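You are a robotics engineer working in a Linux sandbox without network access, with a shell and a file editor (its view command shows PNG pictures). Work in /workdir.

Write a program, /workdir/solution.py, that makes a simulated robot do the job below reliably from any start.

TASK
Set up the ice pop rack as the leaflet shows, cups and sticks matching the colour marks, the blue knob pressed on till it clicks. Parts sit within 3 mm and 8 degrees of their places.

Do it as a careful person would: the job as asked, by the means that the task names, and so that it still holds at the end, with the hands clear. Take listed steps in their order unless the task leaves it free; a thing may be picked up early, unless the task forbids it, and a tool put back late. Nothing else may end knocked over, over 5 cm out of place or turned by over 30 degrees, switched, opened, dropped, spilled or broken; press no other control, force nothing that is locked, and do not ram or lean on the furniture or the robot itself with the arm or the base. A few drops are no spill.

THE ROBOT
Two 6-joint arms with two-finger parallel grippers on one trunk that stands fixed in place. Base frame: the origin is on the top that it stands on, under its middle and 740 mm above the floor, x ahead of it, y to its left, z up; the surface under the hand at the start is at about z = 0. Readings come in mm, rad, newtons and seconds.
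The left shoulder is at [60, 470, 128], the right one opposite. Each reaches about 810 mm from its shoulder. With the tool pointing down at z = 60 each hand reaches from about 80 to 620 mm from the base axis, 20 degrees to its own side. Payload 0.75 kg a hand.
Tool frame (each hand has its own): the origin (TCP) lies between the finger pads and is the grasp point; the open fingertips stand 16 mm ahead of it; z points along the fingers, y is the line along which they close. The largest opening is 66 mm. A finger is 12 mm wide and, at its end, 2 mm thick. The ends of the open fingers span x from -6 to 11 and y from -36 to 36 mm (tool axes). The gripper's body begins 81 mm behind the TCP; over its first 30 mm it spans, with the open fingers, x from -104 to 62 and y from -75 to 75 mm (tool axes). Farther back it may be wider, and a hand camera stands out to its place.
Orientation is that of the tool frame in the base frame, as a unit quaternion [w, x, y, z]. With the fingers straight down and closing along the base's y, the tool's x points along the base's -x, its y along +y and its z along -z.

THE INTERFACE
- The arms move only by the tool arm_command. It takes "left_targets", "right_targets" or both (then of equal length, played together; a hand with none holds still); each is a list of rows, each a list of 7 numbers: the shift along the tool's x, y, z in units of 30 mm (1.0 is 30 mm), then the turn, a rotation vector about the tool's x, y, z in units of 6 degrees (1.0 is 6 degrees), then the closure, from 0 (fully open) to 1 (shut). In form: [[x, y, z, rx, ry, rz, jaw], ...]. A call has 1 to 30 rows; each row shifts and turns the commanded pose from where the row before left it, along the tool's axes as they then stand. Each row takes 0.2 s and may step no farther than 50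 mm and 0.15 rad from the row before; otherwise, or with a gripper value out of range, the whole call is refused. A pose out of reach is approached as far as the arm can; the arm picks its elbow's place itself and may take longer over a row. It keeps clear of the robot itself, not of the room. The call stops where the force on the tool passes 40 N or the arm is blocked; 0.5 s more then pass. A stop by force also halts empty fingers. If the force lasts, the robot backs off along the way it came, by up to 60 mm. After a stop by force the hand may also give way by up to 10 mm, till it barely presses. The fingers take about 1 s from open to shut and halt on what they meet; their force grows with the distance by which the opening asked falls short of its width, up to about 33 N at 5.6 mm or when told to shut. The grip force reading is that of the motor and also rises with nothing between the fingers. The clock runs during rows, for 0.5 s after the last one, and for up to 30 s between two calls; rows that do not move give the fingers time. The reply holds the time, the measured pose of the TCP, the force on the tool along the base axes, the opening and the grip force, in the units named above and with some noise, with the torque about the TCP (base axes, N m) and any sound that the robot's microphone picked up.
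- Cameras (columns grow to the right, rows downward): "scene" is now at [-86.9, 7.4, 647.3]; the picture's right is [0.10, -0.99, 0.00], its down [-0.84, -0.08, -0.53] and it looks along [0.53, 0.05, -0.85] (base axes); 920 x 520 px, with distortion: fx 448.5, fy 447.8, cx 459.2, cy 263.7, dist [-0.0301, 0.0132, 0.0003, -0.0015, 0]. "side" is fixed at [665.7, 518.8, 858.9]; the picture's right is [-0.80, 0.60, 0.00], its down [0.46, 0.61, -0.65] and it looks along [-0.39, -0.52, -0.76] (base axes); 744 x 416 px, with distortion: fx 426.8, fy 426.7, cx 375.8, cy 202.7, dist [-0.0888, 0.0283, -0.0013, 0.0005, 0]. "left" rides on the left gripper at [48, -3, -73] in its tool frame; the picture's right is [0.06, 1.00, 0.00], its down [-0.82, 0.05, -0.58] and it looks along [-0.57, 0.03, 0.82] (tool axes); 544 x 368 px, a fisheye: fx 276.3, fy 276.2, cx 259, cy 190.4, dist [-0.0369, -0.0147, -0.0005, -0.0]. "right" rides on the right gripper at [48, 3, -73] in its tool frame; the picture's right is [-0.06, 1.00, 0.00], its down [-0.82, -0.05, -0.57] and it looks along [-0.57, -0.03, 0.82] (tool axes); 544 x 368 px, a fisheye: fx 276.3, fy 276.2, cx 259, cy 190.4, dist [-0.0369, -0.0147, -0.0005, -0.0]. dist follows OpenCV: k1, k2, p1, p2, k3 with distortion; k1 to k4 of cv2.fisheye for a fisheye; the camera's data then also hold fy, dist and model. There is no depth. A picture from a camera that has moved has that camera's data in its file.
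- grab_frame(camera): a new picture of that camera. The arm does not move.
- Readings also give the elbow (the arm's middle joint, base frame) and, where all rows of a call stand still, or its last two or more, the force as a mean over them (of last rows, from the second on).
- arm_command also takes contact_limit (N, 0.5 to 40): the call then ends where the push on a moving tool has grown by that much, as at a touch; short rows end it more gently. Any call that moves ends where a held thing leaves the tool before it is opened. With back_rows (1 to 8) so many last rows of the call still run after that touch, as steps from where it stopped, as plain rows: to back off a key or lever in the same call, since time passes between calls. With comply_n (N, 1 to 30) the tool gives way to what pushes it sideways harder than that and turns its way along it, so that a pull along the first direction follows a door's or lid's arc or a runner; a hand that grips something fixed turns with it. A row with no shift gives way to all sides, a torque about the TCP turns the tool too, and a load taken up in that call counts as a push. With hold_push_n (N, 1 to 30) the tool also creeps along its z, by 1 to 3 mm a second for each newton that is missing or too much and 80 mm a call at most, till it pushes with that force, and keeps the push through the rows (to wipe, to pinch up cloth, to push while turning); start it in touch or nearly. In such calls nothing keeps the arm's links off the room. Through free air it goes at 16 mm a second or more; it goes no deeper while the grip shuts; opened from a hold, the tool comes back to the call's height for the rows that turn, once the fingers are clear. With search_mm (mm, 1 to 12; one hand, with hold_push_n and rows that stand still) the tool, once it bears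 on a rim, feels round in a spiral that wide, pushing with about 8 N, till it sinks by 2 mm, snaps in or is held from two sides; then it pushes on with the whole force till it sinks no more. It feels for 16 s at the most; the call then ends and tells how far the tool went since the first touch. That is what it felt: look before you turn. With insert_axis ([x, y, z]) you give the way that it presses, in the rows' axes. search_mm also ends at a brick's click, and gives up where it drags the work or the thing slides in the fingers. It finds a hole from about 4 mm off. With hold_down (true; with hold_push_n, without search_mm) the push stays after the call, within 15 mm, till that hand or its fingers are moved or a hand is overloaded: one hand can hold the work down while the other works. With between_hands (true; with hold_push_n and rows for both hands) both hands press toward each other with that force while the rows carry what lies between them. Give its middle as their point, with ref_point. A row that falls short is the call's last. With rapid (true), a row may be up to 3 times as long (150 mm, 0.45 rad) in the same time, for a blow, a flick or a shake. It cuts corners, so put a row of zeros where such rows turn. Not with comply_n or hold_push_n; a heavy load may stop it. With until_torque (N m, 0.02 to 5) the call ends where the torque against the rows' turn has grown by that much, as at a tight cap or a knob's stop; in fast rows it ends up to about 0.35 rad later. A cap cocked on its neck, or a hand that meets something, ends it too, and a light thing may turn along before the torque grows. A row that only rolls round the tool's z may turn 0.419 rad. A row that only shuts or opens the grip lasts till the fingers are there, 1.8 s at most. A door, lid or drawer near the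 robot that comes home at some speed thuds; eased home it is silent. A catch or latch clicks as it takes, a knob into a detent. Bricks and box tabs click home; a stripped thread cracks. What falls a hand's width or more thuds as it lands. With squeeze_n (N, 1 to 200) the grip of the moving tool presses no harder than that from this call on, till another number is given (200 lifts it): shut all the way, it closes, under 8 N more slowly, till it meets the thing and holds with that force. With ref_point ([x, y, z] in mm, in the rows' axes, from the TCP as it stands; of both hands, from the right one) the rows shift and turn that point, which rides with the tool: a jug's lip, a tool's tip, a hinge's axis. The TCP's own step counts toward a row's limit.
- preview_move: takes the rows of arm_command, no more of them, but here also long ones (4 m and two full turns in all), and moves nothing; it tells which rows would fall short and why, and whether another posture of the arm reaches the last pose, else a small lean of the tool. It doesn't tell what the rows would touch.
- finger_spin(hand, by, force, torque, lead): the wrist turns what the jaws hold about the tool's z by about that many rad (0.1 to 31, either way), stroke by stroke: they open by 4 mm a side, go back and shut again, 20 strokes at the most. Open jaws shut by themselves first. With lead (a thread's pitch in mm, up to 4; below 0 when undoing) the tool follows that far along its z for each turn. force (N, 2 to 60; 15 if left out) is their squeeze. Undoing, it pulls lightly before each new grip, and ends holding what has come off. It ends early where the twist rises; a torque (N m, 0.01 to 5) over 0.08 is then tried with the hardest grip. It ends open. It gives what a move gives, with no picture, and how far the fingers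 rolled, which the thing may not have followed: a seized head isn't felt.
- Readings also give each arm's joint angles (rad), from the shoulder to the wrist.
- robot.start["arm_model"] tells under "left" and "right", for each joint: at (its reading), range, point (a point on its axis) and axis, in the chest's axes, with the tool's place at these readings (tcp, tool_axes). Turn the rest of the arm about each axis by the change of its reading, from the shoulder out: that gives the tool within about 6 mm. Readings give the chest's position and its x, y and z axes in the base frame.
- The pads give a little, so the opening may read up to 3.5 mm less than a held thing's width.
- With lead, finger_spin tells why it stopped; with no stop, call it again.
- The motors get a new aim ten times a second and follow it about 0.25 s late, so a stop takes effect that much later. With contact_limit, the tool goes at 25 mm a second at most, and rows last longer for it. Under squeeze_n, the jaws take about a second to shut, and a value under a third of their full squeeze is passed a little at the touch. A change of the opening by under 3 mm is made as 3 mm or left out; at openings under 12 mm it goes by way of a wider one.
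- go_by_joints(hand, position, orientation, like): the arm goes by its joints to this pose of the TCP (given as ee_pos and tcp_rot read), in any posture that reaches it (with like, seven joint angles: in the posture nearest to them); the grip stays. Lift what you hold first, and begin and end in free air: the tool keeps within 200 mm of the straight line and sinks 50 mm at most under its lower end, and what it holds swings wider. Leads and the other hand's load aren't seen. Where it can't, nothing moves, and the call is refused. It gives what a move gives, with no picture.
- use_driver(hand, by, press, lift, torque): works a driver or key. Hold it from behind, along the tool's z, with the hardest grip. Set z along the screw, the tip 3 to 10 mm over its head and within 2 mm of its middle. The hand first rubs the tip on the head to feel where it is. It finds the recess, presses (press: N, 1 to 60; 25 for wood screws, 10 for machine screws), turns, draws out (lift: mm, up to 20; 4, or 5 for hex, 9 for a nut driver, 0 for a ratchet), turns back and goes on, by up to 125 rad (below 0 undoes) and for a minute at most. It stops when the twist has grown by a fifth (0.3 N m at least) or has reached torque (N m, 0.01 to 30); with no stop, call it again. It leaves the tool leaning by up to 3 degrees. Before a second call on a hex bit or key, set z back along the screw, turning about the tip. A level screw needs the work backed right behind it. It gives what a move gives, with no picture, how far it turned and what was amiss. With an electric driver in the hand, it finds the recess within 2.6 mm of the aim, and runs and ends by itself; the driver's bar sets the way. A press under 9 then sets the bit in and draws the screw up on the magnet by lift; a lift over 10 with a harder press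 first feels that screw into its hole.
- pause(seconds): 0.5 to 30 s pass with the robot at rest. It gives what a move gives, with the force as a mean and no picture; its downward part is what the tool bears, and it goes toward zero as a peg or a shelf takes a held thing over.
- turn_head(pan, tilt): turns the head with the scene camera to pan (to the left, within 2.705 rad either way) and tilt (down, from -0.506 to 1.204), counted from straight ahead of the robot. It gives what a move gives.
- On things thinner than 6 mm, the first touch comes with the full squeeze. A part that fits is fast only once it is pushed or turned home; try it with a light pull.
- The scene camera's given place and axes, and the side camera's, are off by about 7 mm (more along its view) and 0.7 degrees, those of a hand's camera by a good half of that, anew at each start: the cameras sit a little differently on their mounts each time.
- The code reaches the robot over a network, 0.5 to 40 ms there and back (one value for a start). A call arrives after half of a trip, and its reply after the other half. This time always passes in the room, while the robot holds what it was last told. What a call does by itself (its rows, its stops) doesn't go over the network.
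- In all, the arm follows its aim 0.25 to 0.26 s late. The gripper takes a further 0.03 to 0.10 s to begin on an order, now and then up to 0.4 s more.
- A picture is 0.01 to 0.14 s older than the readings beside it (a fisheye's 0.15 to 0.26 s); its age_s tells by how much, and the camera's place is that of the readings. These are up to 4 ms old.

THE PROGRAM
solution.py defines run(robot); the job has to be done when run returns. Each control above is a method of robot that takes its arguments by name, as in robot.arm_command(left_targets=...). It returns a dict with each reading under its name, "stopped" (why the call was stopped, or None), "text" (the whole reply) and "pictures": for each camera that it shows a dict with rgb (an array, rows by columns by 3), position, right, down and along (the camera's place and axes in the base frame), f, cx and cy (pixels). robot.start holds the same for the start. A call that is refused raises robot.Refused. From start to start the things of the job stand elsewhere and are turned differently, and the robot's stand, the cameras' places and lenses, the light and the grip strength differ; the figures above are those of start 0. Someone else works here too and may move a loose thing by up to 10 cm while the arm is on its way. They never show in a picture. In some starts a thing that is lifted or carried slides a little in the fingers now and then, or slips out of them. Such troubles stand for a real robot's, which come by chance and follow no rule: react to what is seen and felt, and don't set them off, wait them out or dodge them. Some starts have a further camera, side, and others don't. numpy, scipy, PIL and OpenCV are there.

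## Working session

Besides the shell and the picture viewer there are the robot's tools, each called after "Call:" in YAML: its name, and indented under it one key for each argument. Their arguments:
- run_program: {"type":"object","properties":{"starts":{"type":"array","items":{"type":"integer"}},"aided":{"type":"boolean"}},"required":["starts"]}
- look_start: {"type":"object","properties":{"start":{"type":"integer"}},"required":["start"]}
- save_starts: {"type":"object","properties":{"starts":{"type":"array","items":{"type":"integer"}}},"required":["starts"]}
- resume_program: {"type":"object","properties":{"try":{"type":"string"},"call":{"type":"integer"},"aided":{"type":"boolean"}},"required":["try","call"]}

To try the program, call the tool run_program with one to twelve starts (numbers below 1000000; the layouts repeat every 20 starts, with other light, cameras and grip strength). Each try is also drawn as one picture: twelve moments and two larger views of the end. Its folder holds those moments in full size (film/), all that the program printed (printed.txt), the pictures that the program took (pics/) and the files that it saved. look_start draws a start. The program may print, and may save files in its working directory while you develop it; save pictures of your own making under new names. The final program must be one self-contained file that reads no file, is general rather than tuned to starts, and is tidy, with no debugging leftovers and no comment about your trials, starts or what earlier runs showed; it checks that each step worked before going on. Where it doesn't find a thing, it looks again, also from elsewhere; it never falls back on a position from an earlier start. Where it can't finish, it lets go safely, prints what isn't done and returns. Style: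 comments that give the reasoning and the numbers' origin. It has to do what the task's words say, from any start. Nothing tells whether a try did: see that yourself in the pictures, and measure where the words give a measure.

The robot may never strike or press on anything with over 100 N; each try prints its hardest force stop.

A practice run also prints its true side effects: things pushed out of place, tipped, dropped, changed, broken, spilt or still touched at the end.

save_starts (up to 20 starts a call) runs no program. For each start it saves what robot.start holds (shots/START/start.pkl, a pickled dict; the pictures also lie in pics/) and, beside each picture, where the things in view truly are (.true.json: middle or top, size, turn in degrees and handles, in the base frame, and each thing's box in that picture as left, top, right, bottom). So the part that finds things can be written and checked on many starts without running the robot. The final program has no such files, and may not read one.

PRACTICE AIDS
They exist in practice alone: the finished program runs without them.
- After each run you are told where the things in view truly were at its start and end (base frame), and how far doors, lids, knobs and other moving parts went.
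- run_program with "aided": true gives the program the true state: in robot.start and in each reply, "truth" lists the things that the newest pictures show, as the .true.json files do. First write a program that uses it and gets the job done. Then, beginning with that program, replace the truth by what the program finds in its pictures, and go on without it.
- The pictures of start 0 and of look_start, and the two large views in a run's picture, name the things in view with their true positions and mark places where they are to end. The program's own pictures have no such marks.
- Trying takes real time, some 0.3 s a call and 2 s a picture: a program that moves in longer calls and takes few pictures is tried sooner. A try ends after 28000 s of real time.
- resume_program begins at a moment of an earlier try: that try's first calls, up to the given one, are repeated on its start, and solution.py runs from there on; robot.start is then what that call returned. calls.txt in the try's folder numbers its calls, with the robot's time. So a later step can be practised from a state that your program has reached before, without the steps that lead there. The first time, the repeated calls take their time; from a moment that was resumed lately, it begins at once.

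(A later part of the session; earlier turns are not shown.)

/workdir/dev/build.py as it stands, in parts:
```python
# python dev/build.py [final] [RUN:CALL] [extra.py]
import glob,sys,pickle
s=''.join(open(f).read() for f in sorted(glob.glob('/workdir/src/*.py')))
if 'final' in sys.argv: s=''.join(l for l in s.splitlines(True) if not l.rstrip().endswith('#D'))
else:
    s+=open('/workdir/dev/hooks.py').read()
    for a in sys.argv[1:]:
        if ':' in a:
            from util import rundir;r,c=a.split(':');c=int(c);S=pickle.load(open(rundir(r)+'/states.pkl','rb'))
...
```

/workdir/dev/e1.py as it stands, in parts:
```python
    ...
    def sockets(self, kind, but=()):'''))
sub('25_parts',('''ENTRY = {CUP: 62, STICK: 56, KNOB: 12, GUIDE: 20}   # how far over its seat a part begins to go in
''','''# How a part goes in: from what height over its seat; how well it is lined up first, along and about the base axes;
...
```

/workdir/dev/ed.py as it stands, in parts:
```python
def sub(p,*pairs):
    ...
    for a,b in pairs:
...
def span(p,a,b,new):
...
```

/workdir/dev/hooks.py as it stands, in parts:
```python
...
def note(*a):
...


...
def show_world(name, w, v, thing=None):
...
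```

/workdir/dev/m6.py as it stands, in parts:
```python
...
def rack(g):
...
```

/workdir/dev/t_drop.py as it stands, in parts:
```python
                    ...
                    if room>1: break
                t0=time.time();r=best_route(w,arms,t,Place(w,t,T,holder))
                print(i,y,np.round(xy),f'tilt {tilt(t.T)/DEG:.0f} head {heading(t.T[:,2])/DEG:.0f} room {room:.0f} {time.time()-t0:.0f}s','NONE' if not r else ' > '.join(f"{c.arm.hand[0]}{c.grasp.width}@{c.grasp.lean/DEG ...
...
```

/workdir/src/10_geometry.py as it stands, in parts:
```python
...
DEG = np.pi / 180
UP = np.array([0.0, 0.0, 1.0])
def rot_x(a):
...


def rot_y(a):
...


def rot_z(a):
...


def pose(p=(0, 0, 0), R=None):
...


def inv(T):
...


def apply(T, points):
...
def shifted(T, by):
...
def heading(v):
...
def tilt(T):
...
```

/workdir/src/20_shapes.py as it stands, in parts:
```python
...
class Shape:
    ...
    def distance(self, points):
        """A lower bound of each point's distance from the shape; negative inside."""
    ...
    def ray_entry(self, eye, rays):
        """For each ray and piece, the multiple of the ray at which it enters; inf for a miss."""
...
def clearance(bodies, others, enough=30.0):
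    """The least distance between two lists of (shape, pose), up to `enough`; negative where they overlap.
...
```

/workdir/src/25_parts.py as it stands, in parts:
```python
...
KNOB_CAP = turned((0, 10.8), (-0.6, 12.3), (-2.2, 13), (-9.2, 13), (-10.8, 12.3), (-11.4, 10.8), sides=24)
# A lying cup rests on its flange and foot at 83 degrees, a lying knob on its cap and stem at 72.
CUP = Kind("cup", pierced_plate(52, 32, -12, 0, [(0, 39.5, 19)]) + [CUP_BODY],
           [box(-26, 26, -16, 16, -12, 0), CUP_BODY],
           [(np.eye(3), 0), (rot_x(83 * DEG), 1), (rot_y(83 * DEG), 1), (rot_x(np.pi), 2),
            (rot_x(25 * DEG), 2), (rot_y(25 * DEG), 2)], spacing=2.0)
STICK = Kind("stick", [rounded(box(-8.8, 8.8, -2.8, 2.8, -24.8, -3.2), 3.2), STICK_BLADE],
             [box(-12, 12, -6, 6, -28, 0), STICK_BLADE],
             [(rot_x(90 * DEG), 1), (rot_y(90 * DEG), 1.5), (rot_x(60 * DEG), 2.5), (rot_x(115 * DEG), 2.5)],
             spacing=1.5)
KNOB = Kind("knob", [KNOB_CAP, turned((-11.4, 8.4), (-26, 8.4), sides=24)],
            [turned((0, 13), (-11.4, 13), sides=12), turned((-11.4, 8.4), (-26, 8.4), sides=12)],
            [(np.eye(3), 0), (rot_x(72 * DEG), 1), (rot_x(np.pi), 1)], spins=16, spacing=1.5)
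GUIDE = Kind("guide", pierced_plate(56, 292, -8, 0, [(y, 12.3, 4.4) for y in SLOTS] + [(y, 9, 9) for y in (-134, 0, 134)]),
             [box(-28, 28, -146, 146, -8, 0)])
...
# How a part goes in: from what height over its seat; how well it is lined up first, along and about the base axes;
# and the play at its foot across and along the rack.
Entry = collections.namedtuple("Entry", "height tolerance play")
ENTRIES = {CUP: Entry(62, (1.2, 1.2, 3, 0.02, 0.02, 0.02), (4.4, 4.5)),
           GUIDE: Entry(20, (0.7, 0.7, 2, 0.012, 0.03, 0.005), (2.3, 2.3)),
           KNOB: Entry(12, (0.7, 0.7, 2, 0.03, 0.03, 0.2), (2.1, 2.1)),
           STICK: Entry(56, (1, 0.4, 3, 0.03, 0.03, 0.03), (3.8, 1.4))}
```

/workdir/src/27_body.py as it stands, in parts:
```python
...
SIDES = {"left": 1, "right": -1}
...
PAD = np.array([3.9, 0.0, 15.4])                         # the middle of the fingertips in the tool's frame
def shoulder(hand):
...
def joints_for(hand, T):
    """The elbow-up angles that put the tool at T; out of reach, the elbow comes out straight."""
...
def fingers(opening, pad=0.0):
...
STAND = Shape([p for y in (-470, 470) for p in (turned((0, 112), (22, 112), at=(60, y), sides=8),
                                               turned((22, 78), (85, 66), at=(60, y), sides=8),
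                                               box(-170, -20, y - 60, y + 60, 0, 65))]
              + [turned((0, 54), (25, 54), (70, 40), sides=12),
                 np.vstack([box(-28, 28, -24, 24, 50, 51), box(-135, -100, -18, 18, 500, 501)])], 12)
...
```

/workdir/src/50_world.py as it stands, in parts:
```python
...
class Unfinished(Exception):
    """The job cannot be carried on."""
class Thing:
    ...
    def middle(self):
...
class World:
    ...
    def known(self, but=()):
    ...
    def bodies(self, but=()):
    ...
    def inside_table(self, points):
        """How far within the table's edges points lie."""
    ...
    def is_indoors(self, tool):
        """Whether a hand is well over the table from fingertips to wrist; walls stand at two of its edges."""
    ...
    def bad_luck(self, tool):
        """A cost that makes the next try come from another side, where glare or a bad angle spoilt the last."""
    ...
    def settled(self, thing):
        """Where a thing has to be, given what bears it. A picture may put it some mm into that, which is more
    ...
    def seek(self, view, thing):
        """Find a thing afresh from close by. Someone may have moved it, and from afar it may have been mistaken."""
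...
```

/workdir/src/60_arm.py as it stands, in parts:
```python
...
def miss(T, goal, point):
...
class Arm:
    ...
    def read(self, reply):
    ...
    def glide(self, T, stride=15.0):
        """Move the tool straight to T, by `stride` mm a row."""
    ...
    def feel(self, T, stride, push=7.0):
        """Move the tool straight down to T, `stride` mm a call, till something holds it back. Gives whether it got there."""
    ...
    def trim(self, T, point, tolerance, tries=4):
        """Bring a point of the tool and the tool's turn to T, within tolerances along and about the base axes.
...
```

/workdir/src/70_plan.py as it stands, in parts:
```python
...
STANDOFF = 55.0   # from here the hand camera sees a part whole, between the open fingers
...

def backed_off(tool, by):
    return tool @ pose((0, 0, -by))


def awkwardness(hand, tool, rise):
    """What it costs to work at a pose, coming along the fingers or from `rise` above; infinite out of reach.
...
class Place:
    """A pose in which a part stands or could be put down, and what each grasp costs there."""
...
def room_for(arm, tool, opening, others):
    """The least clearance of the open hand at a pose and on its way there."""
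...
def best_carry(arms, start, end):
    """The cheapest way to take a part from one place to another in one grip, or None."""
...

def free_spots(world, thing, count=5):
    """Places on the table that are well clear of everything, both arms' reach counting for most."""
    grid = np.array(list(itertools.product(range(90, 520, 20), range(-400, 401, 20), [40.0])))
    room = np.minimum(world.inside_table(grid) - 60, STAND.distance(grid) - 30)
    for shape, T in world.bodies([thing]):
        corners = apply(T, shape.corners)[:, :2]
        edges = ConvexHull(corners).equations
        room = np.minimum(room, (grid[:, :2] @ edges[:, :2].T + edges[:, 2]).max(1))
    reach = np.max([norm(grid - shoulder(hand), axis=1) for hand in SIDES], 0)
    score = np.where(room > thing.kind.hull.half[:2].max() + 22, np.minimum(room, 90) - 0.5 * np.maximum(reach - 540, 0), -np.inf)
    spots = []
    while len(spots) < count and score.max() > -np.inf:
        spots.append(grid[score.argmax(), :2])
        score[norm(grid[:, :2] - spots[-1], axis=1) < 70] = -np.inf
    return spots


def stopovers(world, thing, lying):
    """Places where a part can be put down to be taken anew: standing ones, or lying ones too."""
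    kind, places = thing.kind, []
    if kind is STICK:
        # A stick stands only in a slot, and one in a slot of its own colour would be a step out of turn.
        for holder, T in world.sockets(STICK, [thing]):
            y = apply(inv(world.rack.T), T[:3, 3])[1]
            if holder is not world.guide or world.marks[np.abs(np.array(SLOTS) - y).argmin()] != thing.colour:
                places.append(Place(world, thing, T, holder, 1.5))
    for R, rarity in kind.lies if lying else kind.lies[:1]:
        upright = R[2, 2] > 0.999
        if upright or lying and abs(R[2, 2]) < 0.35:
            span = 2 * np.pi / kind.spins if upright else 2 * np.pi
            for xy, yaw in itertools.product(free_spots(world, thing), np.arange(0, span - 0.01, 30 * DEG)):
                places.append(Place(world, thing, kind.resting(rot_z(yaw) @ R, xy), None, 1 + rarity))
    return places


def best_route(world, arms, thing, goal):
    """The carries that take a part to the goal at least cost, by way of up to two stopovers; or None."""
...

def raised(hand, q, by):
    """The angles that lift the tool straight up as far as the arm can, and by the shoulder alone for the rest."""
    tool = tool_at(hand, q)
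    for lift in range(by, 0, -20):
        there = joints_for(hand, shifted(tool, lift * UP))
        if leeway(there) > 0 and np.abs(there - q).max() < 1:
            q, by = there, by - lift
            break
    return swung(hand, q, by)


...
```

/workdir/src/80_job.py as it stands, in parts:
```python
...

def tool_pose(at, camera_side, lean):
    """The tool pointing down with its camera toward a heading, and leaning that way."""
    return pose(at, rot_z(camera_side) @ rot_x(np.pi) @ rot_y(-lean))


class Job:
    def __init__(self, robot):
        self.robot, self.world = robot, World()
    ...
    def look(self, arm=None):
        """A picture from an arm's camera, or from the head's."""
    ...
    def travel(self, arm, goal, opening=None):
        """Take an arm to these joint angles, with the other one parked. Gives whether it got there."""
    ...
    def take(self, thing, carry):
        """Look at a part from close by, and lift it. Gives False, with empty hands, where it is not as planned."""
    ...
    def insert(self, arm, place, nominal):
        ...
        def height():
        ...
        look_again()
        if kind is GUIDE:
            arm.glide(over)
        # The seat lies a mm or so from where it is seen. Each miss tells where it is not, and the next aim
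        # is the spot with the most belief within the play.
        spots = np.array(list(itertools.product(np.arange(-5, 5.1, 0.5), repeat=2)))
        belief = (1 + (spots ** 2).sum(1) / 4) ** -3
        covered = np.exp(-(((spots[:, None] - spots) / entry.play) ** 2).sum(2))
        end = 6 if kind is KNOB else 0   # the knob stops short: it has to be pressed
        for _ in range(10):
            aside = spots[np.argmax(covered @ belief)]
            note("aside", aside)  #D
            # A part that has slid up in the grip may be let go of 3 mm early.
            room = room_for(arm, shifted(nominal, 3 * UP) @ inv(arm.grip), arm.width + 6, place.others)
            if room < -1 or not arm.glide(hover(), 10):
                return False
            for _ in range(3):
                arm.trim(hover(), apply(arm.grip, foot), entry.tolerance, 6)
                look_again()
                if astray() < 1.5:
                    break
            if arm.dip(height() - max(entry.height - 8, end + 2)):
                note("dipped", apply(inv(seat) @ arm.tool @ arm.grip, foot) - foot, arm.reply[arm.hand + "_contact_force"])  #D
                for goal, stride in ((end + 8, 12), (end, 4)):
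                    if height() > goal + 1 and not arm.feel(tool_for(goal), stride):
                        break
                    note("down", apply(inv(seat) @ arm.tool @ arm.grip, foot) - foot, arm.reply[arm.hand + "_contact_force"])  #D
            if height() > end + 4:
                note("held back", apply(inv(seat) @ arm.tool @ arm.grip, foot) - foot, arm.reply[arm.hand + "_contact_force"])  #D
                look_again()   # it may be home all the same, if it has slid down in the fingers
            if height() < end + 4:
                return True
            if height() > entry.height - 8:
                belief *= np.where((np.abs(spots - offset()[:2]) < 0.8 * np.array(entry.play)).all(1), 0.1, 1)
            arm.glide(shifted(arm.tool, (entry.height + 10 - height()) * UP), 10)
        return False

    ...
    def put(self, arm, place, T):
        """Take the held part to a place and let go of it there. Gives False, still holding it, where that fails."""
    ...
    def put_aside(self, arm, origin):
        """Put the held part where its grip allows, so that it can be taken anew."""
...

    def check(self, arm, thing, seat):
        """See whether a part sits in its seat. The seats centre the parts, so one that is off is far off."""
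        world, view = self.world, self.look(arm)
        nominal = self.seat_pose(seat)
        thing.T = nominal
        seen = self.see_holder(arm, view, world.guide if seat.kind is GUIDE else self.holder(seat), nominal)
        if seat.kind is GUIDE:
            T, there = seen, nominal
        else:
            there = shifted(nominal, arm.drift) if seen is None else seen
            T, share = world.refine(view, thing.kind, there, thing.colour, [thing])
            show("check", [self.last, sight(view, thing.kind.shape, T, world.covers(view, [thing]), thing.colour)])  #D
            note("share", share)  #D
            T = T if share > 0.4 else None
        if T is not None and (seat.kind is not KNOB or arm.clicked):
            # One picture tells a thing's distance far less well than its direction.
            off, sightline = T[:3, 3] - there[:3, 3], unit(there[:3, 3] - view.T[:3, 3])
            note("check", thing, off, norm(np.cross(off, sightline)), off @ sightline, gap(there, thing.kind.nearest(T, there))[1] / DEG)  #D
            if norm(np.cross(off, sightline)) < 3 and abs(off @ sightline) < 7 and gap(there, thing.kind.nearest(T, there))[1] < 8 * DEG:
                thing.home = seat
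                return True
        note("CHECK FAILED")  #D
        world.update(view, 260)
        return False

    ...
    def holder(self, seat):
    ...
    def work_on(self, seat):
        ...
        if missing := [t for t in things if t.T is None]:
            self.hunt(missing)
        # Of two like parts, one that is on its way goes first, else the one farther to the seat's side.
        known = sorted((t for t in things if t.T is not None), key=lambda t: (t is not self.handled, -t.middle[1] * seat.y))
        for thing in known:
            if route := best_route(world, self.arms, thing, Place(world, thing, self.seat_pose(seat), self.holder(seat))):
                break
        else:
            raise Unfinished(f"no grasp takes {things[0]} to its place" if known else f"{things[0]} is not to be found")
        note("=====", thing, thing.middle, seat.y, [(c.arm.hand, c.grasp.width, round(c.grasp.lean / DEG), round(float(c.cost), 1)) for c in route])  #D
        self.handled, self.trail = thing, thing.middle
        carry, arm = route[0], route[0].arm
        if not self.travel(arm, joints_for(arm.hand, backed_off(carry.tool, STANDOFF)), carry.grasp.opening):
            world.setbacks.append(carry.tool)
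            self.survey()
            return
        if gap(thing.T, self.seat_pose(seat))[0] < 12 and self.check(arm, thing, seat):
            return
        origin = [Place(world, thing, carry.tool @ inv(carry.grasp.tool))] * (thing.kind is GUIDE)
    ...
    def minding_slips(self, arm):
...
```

```bash
cd /workdir/dev; cat ed.py t_plan.py lib.py; (timeout 500 python t_drop.py knob 8 1 15 > /tmp/c1.txt &  timeout 500 python t_drop.py guide 6 1 15 > /tmp/c2.txt; wait); cat /tmp/c1.txt /tmp/c2.txt
```

```text
def sub(p,*pairs):
    p='/workdir/src/'+p+'.py';s=open(p).read()
    for a,b in pairs:
        assert s.count(a)==1,(p,a,s.count(a))
        s=s.replace(a,b)
    open(p,'w').write(s)
def span(p,a,b,new):
    p='/workdir/src/'+p+'.py';s=open(p).read()
    assert s.count(a)==1,(a,s.count(a))
    i=s.index(a);j=s.index(b,i) if b else len(s)
    open(p,'w').write(s[:i]+new+s[j:])
import sys,time
from lib import *
from t_survey import NAMES
RACKS={0:(327,-50),1:(378,-51),2:(380,-50),3:(380,50),4:(330,0),5:(380,-50),6:(380,-50),7:(330,-100),8:(380,-50),9:(380,-50),10:(380,-50),11:(380,-50),12:(380,-50),13:(380,-150),14:(330,50),15:(380,50),16:(380,50),17:(330,0),18:(380,50),19:(380,0)}
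class Rb: 
    def __init__(s,st): s.start=st
def world(i):
    s=start(i);w=World()
    v=View(s['pictures']['scene'],[(STAND,np.eye(4))]+[b for h in SIDES for b in arm_bodies(h,joints_read(h,s),66)])
    w.find_table(v);w.find_rack(v);w.find_leaflet(v);w.update(v);w.rack.T=pose((*RACKS[i],74))
    for t in w.pops+[w.knob,w.guide]: t.T=None
    for t in truth(i):
        k=next((v for n,v in NAMES.items() if t['name'].endswith(n)),None)
        if k is None: continue
        if 'rest' in k:
            x=min([x for x in w.rests if x.kind.name==k],key=lambda x:60 if x.T is None else norm(x.middle-t['centre']))
        else: x=next(x for x in w.loose if x.kind.name==k and x.T is None and (k not in('cup','stick') or t['name'].startswith(x.colour)))
        R=rot_z((t['yaw']-90)*DEG)@rot_x(t['tilt']*DEG);x.T=pose(t['centre']-R@x.kind.hull.middle,R)
    return w,[Arm(Rb(s),h) for h in SIDES]
if __name__=='__main__':
  for i in map(int,sys.argv[1:]):
    w,arms=world(i);out=[];t0=time.time()
    seats=[(CUP,c,y,12,w.rack) for c,y in zip(w.marks,SLOTS)]+[(GUIDE,'pale',0,20,w.rack),(KNOB,'blue',0,46,w.guide)]+[(STICK,c,y,48,w.guide) for c,y in zip(w.marks,SLOTS)]
    for kind,c,y,z,holder in seats:
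        ts=[t for t in w.loose if t.kind is kind and t.colour==c and not t.home];T=w.rack.T@pose((0,y,z))
        t=max(ts,key=lambda t:t.middle[1])
        r=best_route(w,arms,t,Place(w,t,T,holder))
        out.append(kind.name[0]+':'+('NONE' if not r else '>'.join(f"{c.arm.hand[0]}{c.grasp.width}@{c.grasp.lean/DEG:.0f}" for c in r)+f'({sum(c.cost for c in r):.0f})'))
        t.T=T;t.home=True
    print(i,f'{time.time()-t0:.0f}s',*out,flush=True)
import os; os.environ["OPENBLAS_NUM_THREADS"]="1"
import glob as _g
for _f in sorted(_g.glob('/workdir/src/*.py')): exec(compile(open(_f).read(),_f,'exec'))
exec(open('/workdir/dev/hooks.py').read());_D['dir']=None
from util import *
np.set_printoptions(suppress=True,linewidth=200,precision=2)
def overlay(sights,scale=2,flip=True,crop=None):
    v=sights[0][0];im=cv2.resize(v.rgb,None,fx=scale,fy=scale,interpolation=cv2.INTER_CUBIC)
    for s in sights:
        e=Edges(s,3)
        if not len(e.points): continue
        g,b=e.choose(s.seen,1.0)
        for p,bb in zip(e.start,b):
            cv2.circle(im,tuple(int(round(x)) for x in ((p+.5)*scale-.5)*8),7,(255,0,255) if bb<.3 else (0,0,255),-1,cv2.LINE_AA,3)
    if crop is not None: im=im[max(0,int(crop[1]*scale)):int(crop[3]*scale),max(0,int(crop[0]*scale)):int(crop[2]*scale)]
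    return im[::-1,::-1] if flip and v.fisheye else im
def painted(v):
    col=dict(table=(0,90,90),pale=(220,220,220),wood=(150,90,20),red=(255,0,0),yellow=(255,255,0),green=(0,255,0),blue=(0,80,255))
    return sum(v.paint(c)[...,None]*np.array(k) for c,k in col.items()).clip(0,255).astype(np.uint8)
from basic import q2R
def read_pose(r,h): return pose(r[h+'_ee_pos'],Rotation.from_quat(np.roll(r[h+'_tcp_rot'],-1)).as_matrix())
def start(i): return pickle.load(open(f'/workdir/shots/{i}/start.pkl','rb'))
def truth(i):
    T={}
    for f in glob.glob(f'/workdir/shots/{i}/pics/*.true.json'):
        for t in json.load(open(f))['things']: T[(t['name'],tuple(t['centre']))]=t
    return list(T.values())
1 0 [281. -12.] tilt 180 head 35 room 14 11s NONE
1 0 [203.   3.] tilt 180 head 130 room 16 13s NONE
1 0 [119.  22.] tilt 180 head -134 room 60 10s NONE
1 0 [155.  -8.] tilt 72 head 105 room 41 0s l26@-50->guide(3)
1 0 [ 264. -126.] tilt 72 head 127 room 3 2s r26@40->guide(4)
1 0 [193.  -4.] tilt 72 head 160 room 18 0s r26@-40->guide(2)
1 0 [186. -19.] tilt 72 head -108 room 26 0s r26@-50->guide(3)
1 0 [266. -67.] tilt 72 head 114 room 3 2s l26@40->guide(5)
15 0 [ 223. -164.] tilt 72 head 93 room 37 0s r26@40->guide(2)
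15 0 [ 184. -221.] tilt 72 head 3 room 60 2s r26@-50->guide(5)
15 0 [ 297. -102.] tilt 180 head 9 room 25 14s NONE
15 0 [ 218. -138.] tilt 72 head -9 room 42 2s r26@-50->guide(4)
15 0 [ 128. -167.] tilt 72 head -89 room 60 0s r26@40->guide(3)
15 0 [ 126. -279.] tilt 72 head -80 room 60 0s r26@-50->guide(3)
15 0 [305.  58.] tilt 180 head -102 room 11 12s NONE
15 0 [296. -99.] tilt 72 head 96 room 24 2s l26@-40->guide(4)
1 0 [159. -40.] tilt 0 head 0 room 6 0s r56@0->rack(2)
1 0 [154. -82.] tilt 0 head 0 room 6 0s r56@0->rack(2)
1 0 [167. -50.] tilt 0 head 0 room 2 0s r56@0->rack(2)
1 0 [148. -50.] tilt 0 head 0 room 7 0s r56@0->rack(2)
1 0 [164. -17.] tilt 0 head 0 room 6 0s NONE
1 0 [488. -18.] tilt 0 head 0 room 11 0s NONE
15 0 [155. -23.] tilt 0 head 0 room 43 0s l56@0->rack(2)
15 0 [158. -53.] tilt 0 head 0 room 25 0s l56@0->rack(2)
15 0 [199. 123.] tilt 0 head 0 room 5 0s NONE
15 0 [179.  24.] tilt 0 head 0 room 6 0s l56@0->rack(2)
15 0 [173. -20.] tilt 0 head 0 room 3 0s l56@0->rack(2)
15 0 [193.  29.] tilt 0 head 0 room 8 0s l56@0->rack(2)
```

```bash
cd /workdir/dev; cat > /tmp/e.py <<'E'
from ed import *
sub('25_parts',
("[(np.eye(3), 0), (rot_x(72 * DEG), 1), (rot_x(np.pi), 1)], spins=16, spacing=1.5)",
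 "[(np.eye(3), 0), (rot_x(72 * DEG), 1), (rot_x(90 * DEG), 1.4), (rot_x(np.pi), 1)], spins=16, spacing=1.5)"),
("# A lying cup rests on its flange and foot at 83 degrees, a lying knob on its cap and stem at 72.",
 "# A lying cup rests on its flange and foot at 83 degrees, a lying knob on its cap and stem at 72, or on its cap's rim."),
("""# and the play at its foot across and along the rack.
Entry = collections.namedtuple("Entry", "height tolerance play")
ENTRIES = {CUP: Entry(62, (1.2, 1.2, 3, 0.02, 0.02, 0.02), (4.4, 4.5)),
           GUIDE: Entry(20, (0.7, 0.7, 2, 0.012, 0.03, 0.005), (2.3, 2.3)),
           KNOB: Entry(12, (0.7, 0.7, 2, 0.03, 0.03, 0.2), (2.1, 2.1)),
           STICK: Entry(56, (1, 0.4, 3, 0.03, 0.03, 0.03), (3.8, 1.4))}
""","""# the play at its foot across and along the rack; the height that it is lowered to; and the height under which nothing
# can hold it up but the fingers. The knob stops short, since it has to be pressed.
Entry = collections.namedtuple("Entry", "height tolerance play end enough")
ENTRIES = {CUP: Entry(62, (1.2, 1.2, 3, 0.02, 0.02, 0.02), (4.4, 4.5), 0, 7),
           GUIDE: Entry(20, (0.7, 0.7, 2, 0.012, 0.03, 0.005), (2.3, 2.3), 0, 4),
           KNOB: Entry(12, (0.7, 0.7, 2, 0.03, 0.03, 0.2), (2.1, 2.1), 6, 10),
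           STICK: Entry(56, (1, 0.4, 3, 0.03, 0.03, 0.03), (3.8, 1.4), 0, 7)}
"""))
sub('80_job',
("        end = 6 if kind is KNOB else 0   # the knob stops short: it has to be pressed\n",""),
("""            # A part that has slid up in the grip may be let go of 3 mm early.
            room = room_for(arm, shifted(nominal, 3 * UP) @ inv(arm.grip), arm.width + 6, place.others)
""","""            room = room_for(arm, shifted(nominal, (entry.enough - 2) * UP) @ inv(arm.grip), arm.width + 6, place.others)
"""),
("max(entry.height - 8, end + 2)","max(entry.height - 8, entry.end + 2)"),
("((end + 8, 12), (end, 4))","((entry.end + 8, 12), (entry.end, 4))"),
("if height() > end + 4:","if height() > entry.enough:"),
("if height() < end + 4:","if height() < entry.enough:"),
('''def tool_pose(at, camera_side, lean):
    """The tool pointing down with its camera toward a heading, and leaning that way."""
    return pose(at, rot_z(camera_side) @ rot_x(np.pi) @ rot_y(-lean))


''',''),
("""        else:
            raise Unfinished(f"no grasp takes {things[0]} to its place" if known else f"{things[0]} is not to be found")
""","""        else:
            if not known:
                raise Unfinished(f"{things[0]} is not to be found")
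            return self.drag(known[0])
"""),
('''    def check(self, arm, thing, seat):
''','''    def drag(self, thing):
        """Draw a part that no grasp reaches toward open table, with the shut fingertips pressed on its top."""
        world, plan = self.world, best_drag(self.world, self.arms, thing)
        if plan is None:
            raise Unfinished(f"neither hand gets at {thing}")
        arm, tool, by = plan
        note("===== drag", thing, thing.middle, arm.hand, by, tool[:3, 2])  #D
        self.handled, self.trail = thing, thing.middle
        world.setbacks.append(tool)
        if not self.travel(arm, joints_for(arm.hand, backed_off(tool, STANDOFF)), 0):
            return
        planned, view = thing.T, self.look(arm)
        world.seek(view, thing)
        show_world("hover", world, view, thing)  #D
        if thing.T is None or norm(thing.middle - self.trail) > 10 or thing.T[:3, 2] @ planned[:3, 2] < np.cos(15 * DEG):
            return
        tool = shifted(tool, (top_of(thing.kind, thing.T) - top_of(thing.kind, planned)) * (1, 1, 0))
        arm.glide(shifted(tool, 12 * UP))
        arm.trim(shifted(tool, 12 * UP), PAD, (1.5, 1.5, 4, 0.05, 0.05, 0.05))
        arm.feel(shifted(tool, -5 * UP), 3, 4)
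        note("pressed", miss(arm.tool, tool, PAD), arm.reply[arm.hand + "_contact_force"])  #D
        arm.glide(shifted(arm.tool, by - 3 * UP), 6)   # 3 mm bend the arm by 4 to 15 N
        note("dragged", miss(arm.tool, shifted(tool, by), PAD), arm.reply[arm.hand + "_contact_force"])  #D
        arm.glide(backed_off(shifted(arm.tool, 15 * UP), 40))
        thing.T = shifted(thing.T, by)
        view = self.look(arm)
        world.seek(view, thing)
        show_world("hover", world, view, thing)  #D

    def check(self, arm, thing, seat):
'''))
sub('70_plan',
('''def backed_off(tool, by):
''','''def tool_pose(at, camera_side, lean):
    """The tool pointing down with its camera toward a heading, and leaning that way."""
    return pose(at, rot_z(camera_side) @ rot_x(np.pi) @ rot_y(-lean))


def backed_off(tool, by):
'''))
span('70_plan','def free_spots(','def stopovers(','''def openness(world, thing, points):
    """How far points on the table are from everything but that thing, and their worth as places for it:
    that room up to 90 mm, less what they lie beyond the easy reach of either arm."""
    points = np.c_[points[:, :2], np.full(len(points), 40)]
    room = np.minimum(world.inside_table(points) - 60, STAND.distance(points) - 30)
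    for shape, T in world.bodies([thing]):
        edges = ConvexHull(apply(T, shape.corners)[:, :2]).equations
        room = np.minimum(room, (points[:, :2] @ edges[:, :2].T + edges[:, 2]).max(1))
    reach = np.max([norm(points - shoulder(hand), axis=1) for hand in SIDES], 0)
    return room, np.minimum(room, 90) - 0.5 * np.maximum(reach - 540, 0)


def free_spots(world, thing, count=5):
    grid = np.array(list(itertools.product(range(90, 520, 20), range(-400, 401, 20))))
    room, worth = openness(world, thing, grid)
    worth[room < thing.kind.hull.half[:2].max() + 22] = -np.inf
    spots = []
    while len(spots) < count and worth.max() > -np.inf:
        spots.append(grid[worth.argmax()])
        worth[norm(grid - spots[-1], axis=1) < 70] = -np.inf
    return spots


''')
sub('70_plan',
('''def raised(hand, q, by):
''','''def top_of(kind, T):
    """The highest point of a part over the middle of its flange, handle or cap."""
    above = apply(T, kind.hull.pieces[0].mean(0)) + 200 * UP
    return above - UP * kind.hull.ray_entry(apply(inv(T), above), -T[2:3, :3]).min()


def best_drag(world, arms, thing):
    """The arm, the tool's pose and the shift that draw a part farthest into the open; or None."""
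    T, others = world.settled(thing), world.bodies([thing]) + [(STAND, np.eye(4))]
    hull, tips = thing.kind.hull, top_of(thing.kind, T)
    least = min(clearance([(hull, shifted(T, 2 * UP))], others, 5), 5) - 1.5
    shifts = []
    for angle in np.arange(0, 360, 15) * DEG:
        steps = (far * rot_z(angle)[:, 0] for far in range(15, 181, 15))
        shifts += list(itertools.takewhile(lambda by: clearance([(hull, shifted(T, by + 2 * UP))], others, 5) > least, steps))[1:]
    tools = [shifted(tool := tool_pose(tips, side * DEG, lean * DEG), -tool[:3, :3] @ PAD)
             for side, lean in itertools.product(range(0, 360, 15), range(-45, 46, 15))]

    def cost(arm, tool):
        cost = awkwardness(arm.hand, tool, 30) + world.bad_luck(tool)
        return cost if cost < np.inf and world.is_indoors(tool) and room_for(arm, tool, 0, others) > 3 else np.inf

    starts = sorted(((cost(arm, tool), arm, tool) for arm in arms for tool in tools), key=lambda s: s[0])
    starts = [s for s in starts[:25] if s[0] < np.inf]
    for by in sorted(shifts, key=lambda by: 0.1 * norm(by) - openness(world, thing, (tips + by)[None])[1][0]):
        for _, arm, tool in starts:
            if all(cost(arm, shifted(tool, share * by)) < np.inf for share in (1, 0.66, 0.33)):
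                return arm, tool, by
    return None


def raised(hand, q, by):
'''))
E
python /tmp/e.py; python - <<'E'
s=open('/workdir/dev/t_drop.py').read()
a=s.index("                t0=time.time();r=best_route");b=s.index("        t.T=T;t.home=True")
s=s[:a]+'''                t0=time.time();out=f'{i} {y} {np.round(xy)} tilt {tilt(t.T)/DEG:.0f} head {heading(t.T[:,2])/DEG:.0f} room {room:.0f}';w.setbacks=[]
                for n in range(5):
                    r=best_route(w,arms,t,Place(w,t,T,holder))
                    if r or n==4: break
                    t1=time.time();d=best_drag(w,arms,t)
                    if not d: break
                    w.setbacks.append(d[1]);t.T=shifted(t.T,d[2]);out+=f' DRAG {d[0].hand[0]} {np.round(t.middle[:2])} ({time.time()-t1:.0f}s)'
                print(out,f'{time.time()-t0:.0f}s','NONE' if not r else ' > '.join(f"{c.arm.hand[0]}{c.grasp.width}@{c.grasp.lean/DEG:.0f}->{c.place.holder.kind.name if c.place.holder else round(tilt(c.end)/DEG)}" for c in r)+f'({sum(c.cost for c in r):.0f})',flush=True)
'''+s[b:]
open('/workdir/dev/t_drop.py','w').write(s)
E
(timeout 560 python t_drop.py stick 2 1 > /tmp/c1.txt 2>&1 &  timeout 560 python t_drop.py stick 2 15 > /tmp/c2.txt 2>&1; wait); cat /tmp/c1.txt /tmp/c2.txt
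```

```text
Traceback (most recent call last):
  File "/workdir/dev/t_drop.py", line 24, in <module>
    t1=time.time();d=best_drag(w,arms,t)
                     ^^^^^^^^^
NameError: name 'best_drag' is not defined
Traceback (most recent call last):
  File "/workdir/dev/t_drop.py", line 24, in <module>
    t1=time.time();d=best_drag(w,arms,t)
                     ^^^^^^^^^
NameError: name 'best_drag' is not definedTraceback (most recent call last):
  File "/tmp/e.py", line 1, in <module>
    from ed import *
ModuleNotFoundError: No module named 'ed'
```

```bash
cd /workdir/dev; PYTHONPATH=. python /tmp/e.py && (timeout 560 python t_drop.py stick 2 1 > /tmp/c1.txt 2>&1 &  timeout 560 python t_drop.py stick 2 15 > /tmp/c2.txt 2>&1; wait); cat /tmp/c1.txt /tmp/c2.txt
```

```text
1 108 [455. -94.] tilt 90 head -70 room 15 DRAG r [470. -36.] (1s) 30s r24@-50->guide > r24@30->guide(13)
1 108 [ 444. -266.] tilt 90 head 15 room 10 14s NONE
1 70 [ 471. -105.] tilt 90 head 160 room 5 14s r10.8@-90->90 > l24@50->guide(14)
1 70 [482. -11.] tilt 90 head -74 room 43 13s r24@70->90 > l24@50->guide(12)
1 32 [ 314. -320.] tilt 90 head -115 room 7 DRAG r [ 359. -398.] (1s) 18s r24@50->guide(10)
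1 32 [313. -45.] tilt 90 head 175 room 1 17s r24@50->guide(10)
1 -32 [ 308. -332.] tilt 90 head -117 room 19 DRAG r [ 368. -332.] (1s) 35s r24@-80->90 > r24@50->guide(11)
1 -32 [ 309. -336.] tilt 90 head 60 room 23 DRAG r [ 340. -368.] (1s) 36s r24@100->90 > r24@50->guide(13)
1 -70 [ 446. -288.] tilt 90 head -48 room 21 16s NONE
1 -70 [ 408. -255.] tilt 90 head 172 room 15 DRAG r [ 416. -284.] (1s) 34s r24@-90->90 > r24@50->guide(12)
1 -108 [ 307. -333.] tilt 90 head -50 room 44 13s r24@50->guide(11)
1 -108 [ 274. -346.] tilt 90 head 13 room 22 DRAG r [ 318. -358.] (1s) 30s r24@80->90 > r24@50->guide(11)
15 108 [450. -28.] tilt 90 head -72 room 9 DRAG r [494. -40.] (1s) 28s r24@-70->90 > l24@50->guide(12)
15 108 [489. -93.] tilt 90 head -112 room 25 12s r10.8@-80->90 > l24@50->guide(15)
15 70 [510. -59.] tilt 90 head -71 room 49 13s r24@80->90 > r24@50->guide(13)
15 70 [ 401. -155.] tilt 90 head -21 room 16 13s r24@90->90 > r24@50->guide(10)
15 32 [335. -87.] tilt 90 head -172 room 1 1s r24@50->guide(10)
15 32 [ 301. -153.] tilt 90 head -9 room 3 15s r10.8@-110->90 > r24@50->guide(15)
15 -32 [ 279. -154.] tilt 90 head 24 room 8 17s r10.8@-110->90 > r24@50->guide(15)
15 -32 [ 348. -232.] tilt 90 head -6 room 34 21s r24@80->90 > r24@50->guide(10)
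15 -70 [ 549. -247.] tilt 90 head 180 room 44 15s r10.8@90->90 > r24@50->guide(14)
15 -70 [ 559. -167.] tilt 90 head -82 room 10 DRAG r [ 574. -193.] (1s) DRAG r [ 600. -178.] (1s) 54s r24@-60->guide(15)
15 -108 [ 320. -147.] tilt 90 head 175 room 16 DRAG r [177. -64.] (1s) 36s r24@90->90 > r24@50->guide(10)
15 -108 [ 371. -265.] tilt 90 head -20 room 44 13s r24@90->90 > r24@50->guide(10)
```

```bash
cd /workdir/dev
cat > x_lay.py <<'E'
_work_on = Job.work_on
_laid = set()
def work_on(job, seat):
    w = job.world
    if seat not in _laid and seat.kind in (STICK, KNOB):
        _laid.add(seat)
        rng = np.random.default_rng(len(_laid))
        thing = next(t for t in w.loose if (t.kind, t.colour) == seat[:2] and not t.home and t.T is not None)
        start = Place(w, thing, w.settled(thing))
        places = [p for p in stopovers(w, thing, True) if p.holder is None and abs(p.T[2, 2]) < 0.35 and p.penalty < 2.3]
        carry = next((c for k in rng.permutation(len(places)) if (c := best_carry(job.arms, start, places[k]))), None)
        if carry:
            arm = carry.arm
            note("===== LAY", thing, carry.end[:3, 3], arm.hand, carry.grasp.width, round(carry.grasp.lean / DEG))
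            job.handled, job.trail = thing, thing.middle
            job.travel(arm, joints_for(arm.hand, backed_off(carry.tool, STANDOFF)), carry.grasp.opening)
            with job.minding_slips(arm):
                if job.take(thing, carry):
                    if not job.put(arm, carry.place, carry.end):
                        note("LAY FAILED")
                        job.put_aside(arm, [])
            if len(_laid) % 2 and thing.T is not None:
                job.drag(thing)
            return
    _work_on(job, seat)
Job.work_on = work_on
E
grep "=====" ../runs/016_start21/notes.txt | cut -c1-110
```

```text
[18 55s] ===== the red cup [208.77 389.93  37.  ] 108 [('left', 52, 10, 1.5)]
[47 113s] ===== the yellow cup [168.36 259.81  37.  ] 70 [('left', 52, -10, 1.6)]
[82 161s] ===== the green cup [307.32 392.49  37.32] 32 [('left', 52, -20, 1.8)]
[112 205s] ===== the yellow cup [122.99 172.65  35.78] -32 [('left', 52, -30, 3.0)]
[145 260s] ===== the green cup [127.32  75.35  37.  ] -70 [('right', 52, -10, 1.5)]
[179 313s] ===== the red cup [483.53   6.93  37.  ] -108 [('left', 52, 20, 0.6), ('right', 52, 0, 1.0)]
[193 338s] ===== the red cup [485.7    6.14  36.6 ] -108 [('left', 52, -20, 1.2), ('right', 52, 0, 1.0)]
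[214 374s] ===== the red cup [132.55 -80.74  37.4 ] -108 [('right', 52, 0, 1.0)]
[241 416s] ===== the guide [234.75 -56.64  19.  ] 0 [('right', 56, 0, 0.1)]
[278 461s] ===== the knob [109.32   0.05  14.34] 0 [('right', 26, 10, 0.0)]
[318 505s] ===== the red stick [ 462.5  -283.61   47.99] 108 [('right', 24, 30, 1.4)]
[361 558s] ===== the yellow stick [ 473.93 -231.62   49.06] 70 [('right', 24, 20, 0.6)]
[389 593s] ===== the green stick [ 292.98 -282.16   47.46] 32 [('right', 24, 10, 0.2)]
[417 629s] ===== the yellow stick [ 268.52 -329.05   46.67] -32 [('right', 24, 10, 0.2)]
[446 665s] ===== the green stick [ 453.06 -333.89   48.  ] -70 [('right', 24, 10, 0.3)]
[473 698s] ===== the red stick [ 240.63 -372.35   47.67] -108 [('right', 24, 10, 0.2)]
```

```bash
cd /workdir/dev; python build.py 16/21:278 x_lay.py
```

```text
2184 lines
```

Call:
resume_program:
  try: "016_start21"
  call: 278

```text
start 21: the program ran to its end; ended at 1564 s after 616 calls; force stops 4, the hardest at 48 N; side effects: none; picture: runs/017_start21/film.png
truly, at the start (base frame, mm): red ice pop cup middle [209.0, 390.0, 37.0], turned 65.0 degrees; red ice pop stick middle [247.0, -370.0, 48.0], turned -123.0 degrees; yellow ice pop cup middle [124.0, 175.0, 37.0], turned 30.0 degrees; yellow ice pop stick middle [478.0, -230.0, 48.0], turned -102.0 degrees; green ice pop cup middle [305.0, 396.0, 37.0], turned -47.0 degrees; green ice pop stick middle [303.0, -283.0, 48.0], turned -123.0 degrees; yellow ice pop cup middle [169.0, 261.0, 37.0], turned 73.0 degrees; yellow ice pop stick middle [275.0, -326.0, 48.0], turned -123.0 degrees; green ice pop cup middle [129.0, 78.0, 37.0], turned -172.0 degrees; green ice pop stick middle [457.0, -331.0, 48.0], turned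 -102.0 degrees; red ice pop cup middle [486.0, 11.0, 37.0], turned -59.0 degrees; red ice pop stick middle [468.0, -280.0, 48.0], turned -102.0 degrees; stick guide middle [237.0, -54.0, 18.0], turned -98.0 degrees; lock knob middle [111.0, 2.0, 13.0], turned 6.0 degrees; cup rest middle [270.0, 255.0, 33.0], turned -90.0 degrees; cup rest middle [385.0, 255.0, 33.0], turned -90.0 degrees
truly, at the end (base frame, mm): red ice pop cup middle [379.0, 59.0, 49.0], turned 90.0 degrees; red ice pop stick middle [379.0, 58.0, 80.0], turned -90.0 degrees; yellow ice pop cup middle [380.0, -82.0, 49.0], turned -90.0 degrees; yellow ice pop stick middle [380.0, -83.0, 80.0], turned -86.0 degrees; green ice pop cup middle [380.0, -18.0, 49.0], turned 88.0 degrees; green ice pop stick middle [381.0, -120.0, 80.0], turned -89.0 degrees; yellow ice pop cup middle [380.0, 19.0, 49.0], turned -90.0 degrees; yellow ice pop stick middle [379.0, 20.0, 80.0], turned 91.0 degrees; green ice pop cup middle [380.0, -120.0, 49.0], turned 90.0 degrees; green ice pop stick middle [380.0, -18.0, 80.0], turned -87.0 degrees; red ice pop cup middle [380.0, -158.0, 49.0], turned -90.0 degrees; red ice pop stick middle [381.0, -158.0, 80.0], turned -91.0 degrees; stick guide middle [380.0, -51.0, 90.0], turned -90.0 degrees; lock knob middle [380.0, -50.0, 108.0], turned 56.0 degrees; stick rest middle [277.0, -317.0, 31.0], turned -123.0 degrees; cup rest middle [270.0, 255.0, 33.0], turned -90.0 degrees
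The rack is set up.
```

```bash
cd /workdir; egrep "held back|CHECK FAILED|SLIPPED|no way|hunt|stop |REFUSED|lost \['|=====|pressed|dragged|hover|LAY|set down|width" runs/017_start21/notes.txt | cut -c1-190
```

```text
[0 461s] ===== LAY the knob [199.29  93.82  16.02] left 26 40
[4 475s] hover [111.1    0.16  13.23] tilt 1
[10 482s] width 24.20 [-0.09 -1.44  1.16 -0.32  0.01  0.07]
[18 495s] set down -0.23
[20 498s] ===== drag the knob [210.42  99.72  11.82] left [-64.95 -37.5    0.  ] [ 0.  0. -1.]
[22 503s] hover [210.19 100.56  11.06] tilt 72
[28 511s] pressed [-0.59  0.34  0.31  0.01  0.   -0.  ] [-1.4, -2.9, 10.2]
[29 514s] dragged [-2.14 -0.34  2.68  0.    0.01 -0.  ] [-1.4, 13.9, -0.1]
[31 516s] hover [206.25  98.48  12.34] tilt 91
[31 516s] ===== the knob [206.25  98.48  12.34] 0 [('right', 26, -50, 4.9)]
[34 533s] hover [205.36  97.37  15.37] tilt 92
[41 540s] width 24.20 [-0.11  0.43 -0.02 -0.08 -0.26  0.15]
[78 582s] stop stopped in row 1 (right hand): the force on the tool passed its limit at 48 N (the readings are from after the stop); the commanded pose is now the measured one
[81 585s] CHECK FAILED
[81 585s] ===== the knob [388.34 -65.93 105.65] 0 [('right', 26, 10, 0.2)]
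[84 594s] hover [387.06 -65.42 107.61] tilt 66
[84 594s] ===== the knob [387.06 -65.42 107.61] 0 [('right', 26, 30, 1.3)]
[86 602s] hover [386.39 -64.28 107.4 ] tilt 66
[92 610s] width 24.20 [ 0.2   0.46  0.34 -0.02  0.06 -0.16]
[116 638s] ===== LAY the red stick [ 126.37 -161.      6.  ] right 24 -40
[118 644s] hover [ 240.75 -372.57   49.27] tilt 0
[125 652s] width 22.90 [-0.38  1.01 -0.12 -0.05  0.05  0.12]
[133 667s] set down 1.27
[135 670s] ===== the red stick [  89.93 -139.68    7.47] 108 [('right', 24, -40, 12.9)]
[137 684s] hover lost ['the red stick']
[140 693s] ===== the red stick [  88.9  -142.18    6.  ] 108 [('right', 24, 90, 0.7), ('left', 24, 50, 9.7)]
[142 715s] hover [  89.47 -140.63    8.72] tilt 95
[149 723s] width 22.90 [ 1.37 -1.15  0.58 -0.05 -0.14  0.02]
[155 734s] set down 2.44
[157 737s] ===== the red stick [128.98 -59.08   8.36] 108 [('left', 24, 50, 8.7)]
[160 748s] hover [129.4  -60.11   5.75] tilt 90
[163 753s] ===== the red stick [128.94 -60.45   5.76] 108 [('left', 24, -50, 11.7)]
[166 778s] hover [128.75 -59.01   4.09] tilt 90
[173 786s] width 22.90 [0.45 0.68 0.38 0.07 0.05 0.  ]
[202 824s] ===== LAY the yellow stick [ 126.37 -161.      6.  ] right 24 -40
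[205 835s] hover [ 269.66 -326.93   49.22] tilt 0
[212 844s] width 22.90 [ 0.02 -1.13  1.17  0.17 -0.06  0.06]
[220 862s] set down 1.73
[222 865s] ===== drag the yellow stick [  84.93 -140.2     7.88] right [ 27.18 101.42   0.  ] [-0.  0. -1.]
[224 872s] hover [  84.42 -140.71    5.55] tilt 90
[233 884s] pressed [-0.84 -1.02  0.2  -0.01  0.   -0.01] [0.7, 1.6, 18.8]
[234 888s] dragged [-1.46 -0.12  3.29 -0.01  0.   -0.01] [-2.8, -13.0, 0.7]
[236 890s] hover lost ['the yellow stick']
[238 895s] ===== the yellow stick [  84.43 -139.48    6.  ] 70 [('right', 24, -40, 11.9)]
[241 917s] hover lost ['the yellow stick']
[244 925s] ===== the yellow stick [  84.36 -139.45    6.  ] 70 [('right', 24, 90, 0.7), ('left', 24, 50, 9.6)]
[246 948s] hover [  84.97 -137.43    5.49] tilt 90
[254 957s] width 22.90 [ 0.21 -0.05  0.47  0.08 -0.23 -0.03]
[261 969s] set down 1.43
[263 973s] ===== the yellow stick [129.8  -59.1    7.46] 70 [('left', 24, 50, 9.3)]
[266 984s] hover [129.91 -60.81   5.4 ] tilt 90
[266 984s] ===== the yellow stick [129.91 -60.81   5.4 ] 70 [('left', 24, -50, 11.7)]
[269 1009s] hover [128.96 -61.62   4.46] tilt 90
[275 1016s] width 22.90 [-0.53  0.05  0.4  -0.26  0.23  0.12]
[301 1050s] ===== LAY the green stick [209.    63.63   6.  ] right 24 -60
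[304 1061s] hover [ 451.73 -333.58   50.26] tilt 0
[311 1070s] width 22.90 [-0.51 -0.52  0.08  0.09 -0.14 -0.04]
[315 1082s] LAY FAILED
[334 1110s] ===== the green stick [ 375.26 -158.96   82.4 ] 32 [('right', 24, 10, 0.2)]
[337 1118s] hover [ 375.37 -160.75   80.93] tilt 0
[345 1129s] width 22.90 [ 0.92  0.11  1.81 -0.04  0.05 -0.12]
[363 1150s] held back [ 0.56 -2.66 56.5 ] [6.5, 8.4, 18.7]
[389 1177s] ===== LAY the yellow stick [ 126.37 -161.      6.  ] right 24 -40
[392 1185s] hover [ 473.79 -232.57   50.18] tilt 0
[400 1195s] width 22.90 [-1.27 -0.15 -0.03 -0.6   0.18 -0.12]
[408 1213s] set down 1.50
[410 1216s] ===== drag the yellow stick [  89.11 -138.58    7.61] right [ 27.18 101.42   0.  ] [-0.  0. -1.]
[412 1224s] hover [  88.8  -138.8     5.47] tilt 90
[421 1235s] pressed [-0.19 -0.01  0.08  0.   -0.    0.  ] [-0.8, 2.4, 15.4]
[422 1239s] dragged [-2.39 -0.12 -0.32 -0.01 -0.    0.  ] [-3.6, -14.4, 5.8]
[424 1241s] hover [114.77 -47.02   5.64] tilt 91
[424 1241s] ===== the yellow stick [114.77 -47.02   5.64] -32 [('right', 24, -50, 11.8)]
[426 1262s] hover [114.86 -46.85   7.18] tilt 90
[434 1272s] width 22.90 [-1.11  0.11 -1.36 -0.26 -0.13  0.33]
[458 1305s] ===== LAY the green stick [ 126.37 -119.      6.  ] right 24 -40
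[460 1309s] hover [ 297.43 -279.02   48.44] tilt 0
[467 1317s] width 22.90 [-3.69 -1.72 -1.13 -0.13  0.74 -0.18]
[471 1331s] LAY FAILED
[473 1340s] stop stopped in row 5 (right hand): the force on the tool passed its limit at 42 N (the readings are from after the stop); the commanded pose is now the measured one
[475 1342s] stop stopped in row 4 (right hand): the force on the tool passed its limit at 41 N (the readings are from after the stop); the commanded pose is now the measured one
[477 1344s] stop stopped in row 5 (right hand): the force on the tool passed its limit at 41 N (the readings are from after the stop); the commanded pose is now the measured one
[511 1388s] ===== the green stick [ 454.17 -333.74   51.12] -70 [('right', 24, 10, 0.3)]
[514 1397s] hover [ 453.54 -334.54   49.26] tilt 0
[521 1405s] width 22.90 [-0.53 -0.97  0.7   0.14 -0.12 -0.08]
[546 1436s] ===== LAY the red stick [166.37 -39.     6.  ] right 24 -50
[549 1444s] hover [ 465.19 -281.99   49.37] tilt 0
[555 1452s] width 22.90 [-0.78  1.05  1.13  0.07 -0.18  0.16]
[564 1471s] set down 1.50
[566 1474s] ===== drag the red stick [129.38 -60.92   7.59] right [-21.21 -21.21   0.  ] [-0.  0. -1.]
[568 1483s] hover [129.36 -61.48   5.67] tilt 90
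[573 1490s] pressed [-1.13  0.4  -0.33 -0.   -0.   -0.  ] [0.8, 3.0, 10.4]
[574 1492s] dragged [-3.45 -1.47 -0.35 -0.01  0.   -0.  ] [4.3, 14.9, 0.1]
[576 1494s] hover [112.95 -78.8    6.8 ] tilt 91
[576 1494s] ===== the red stick [112.95 -78.8    6.8 ] -108 [('right', 24, 60, 11.6)]
[578 1512s] hover [111.5  -79.03   6.61] tilt 90
[585 1520s] width 22.90 [ 0.44 -0.03 -0.28  0.06 -0.08 -0.17]
```

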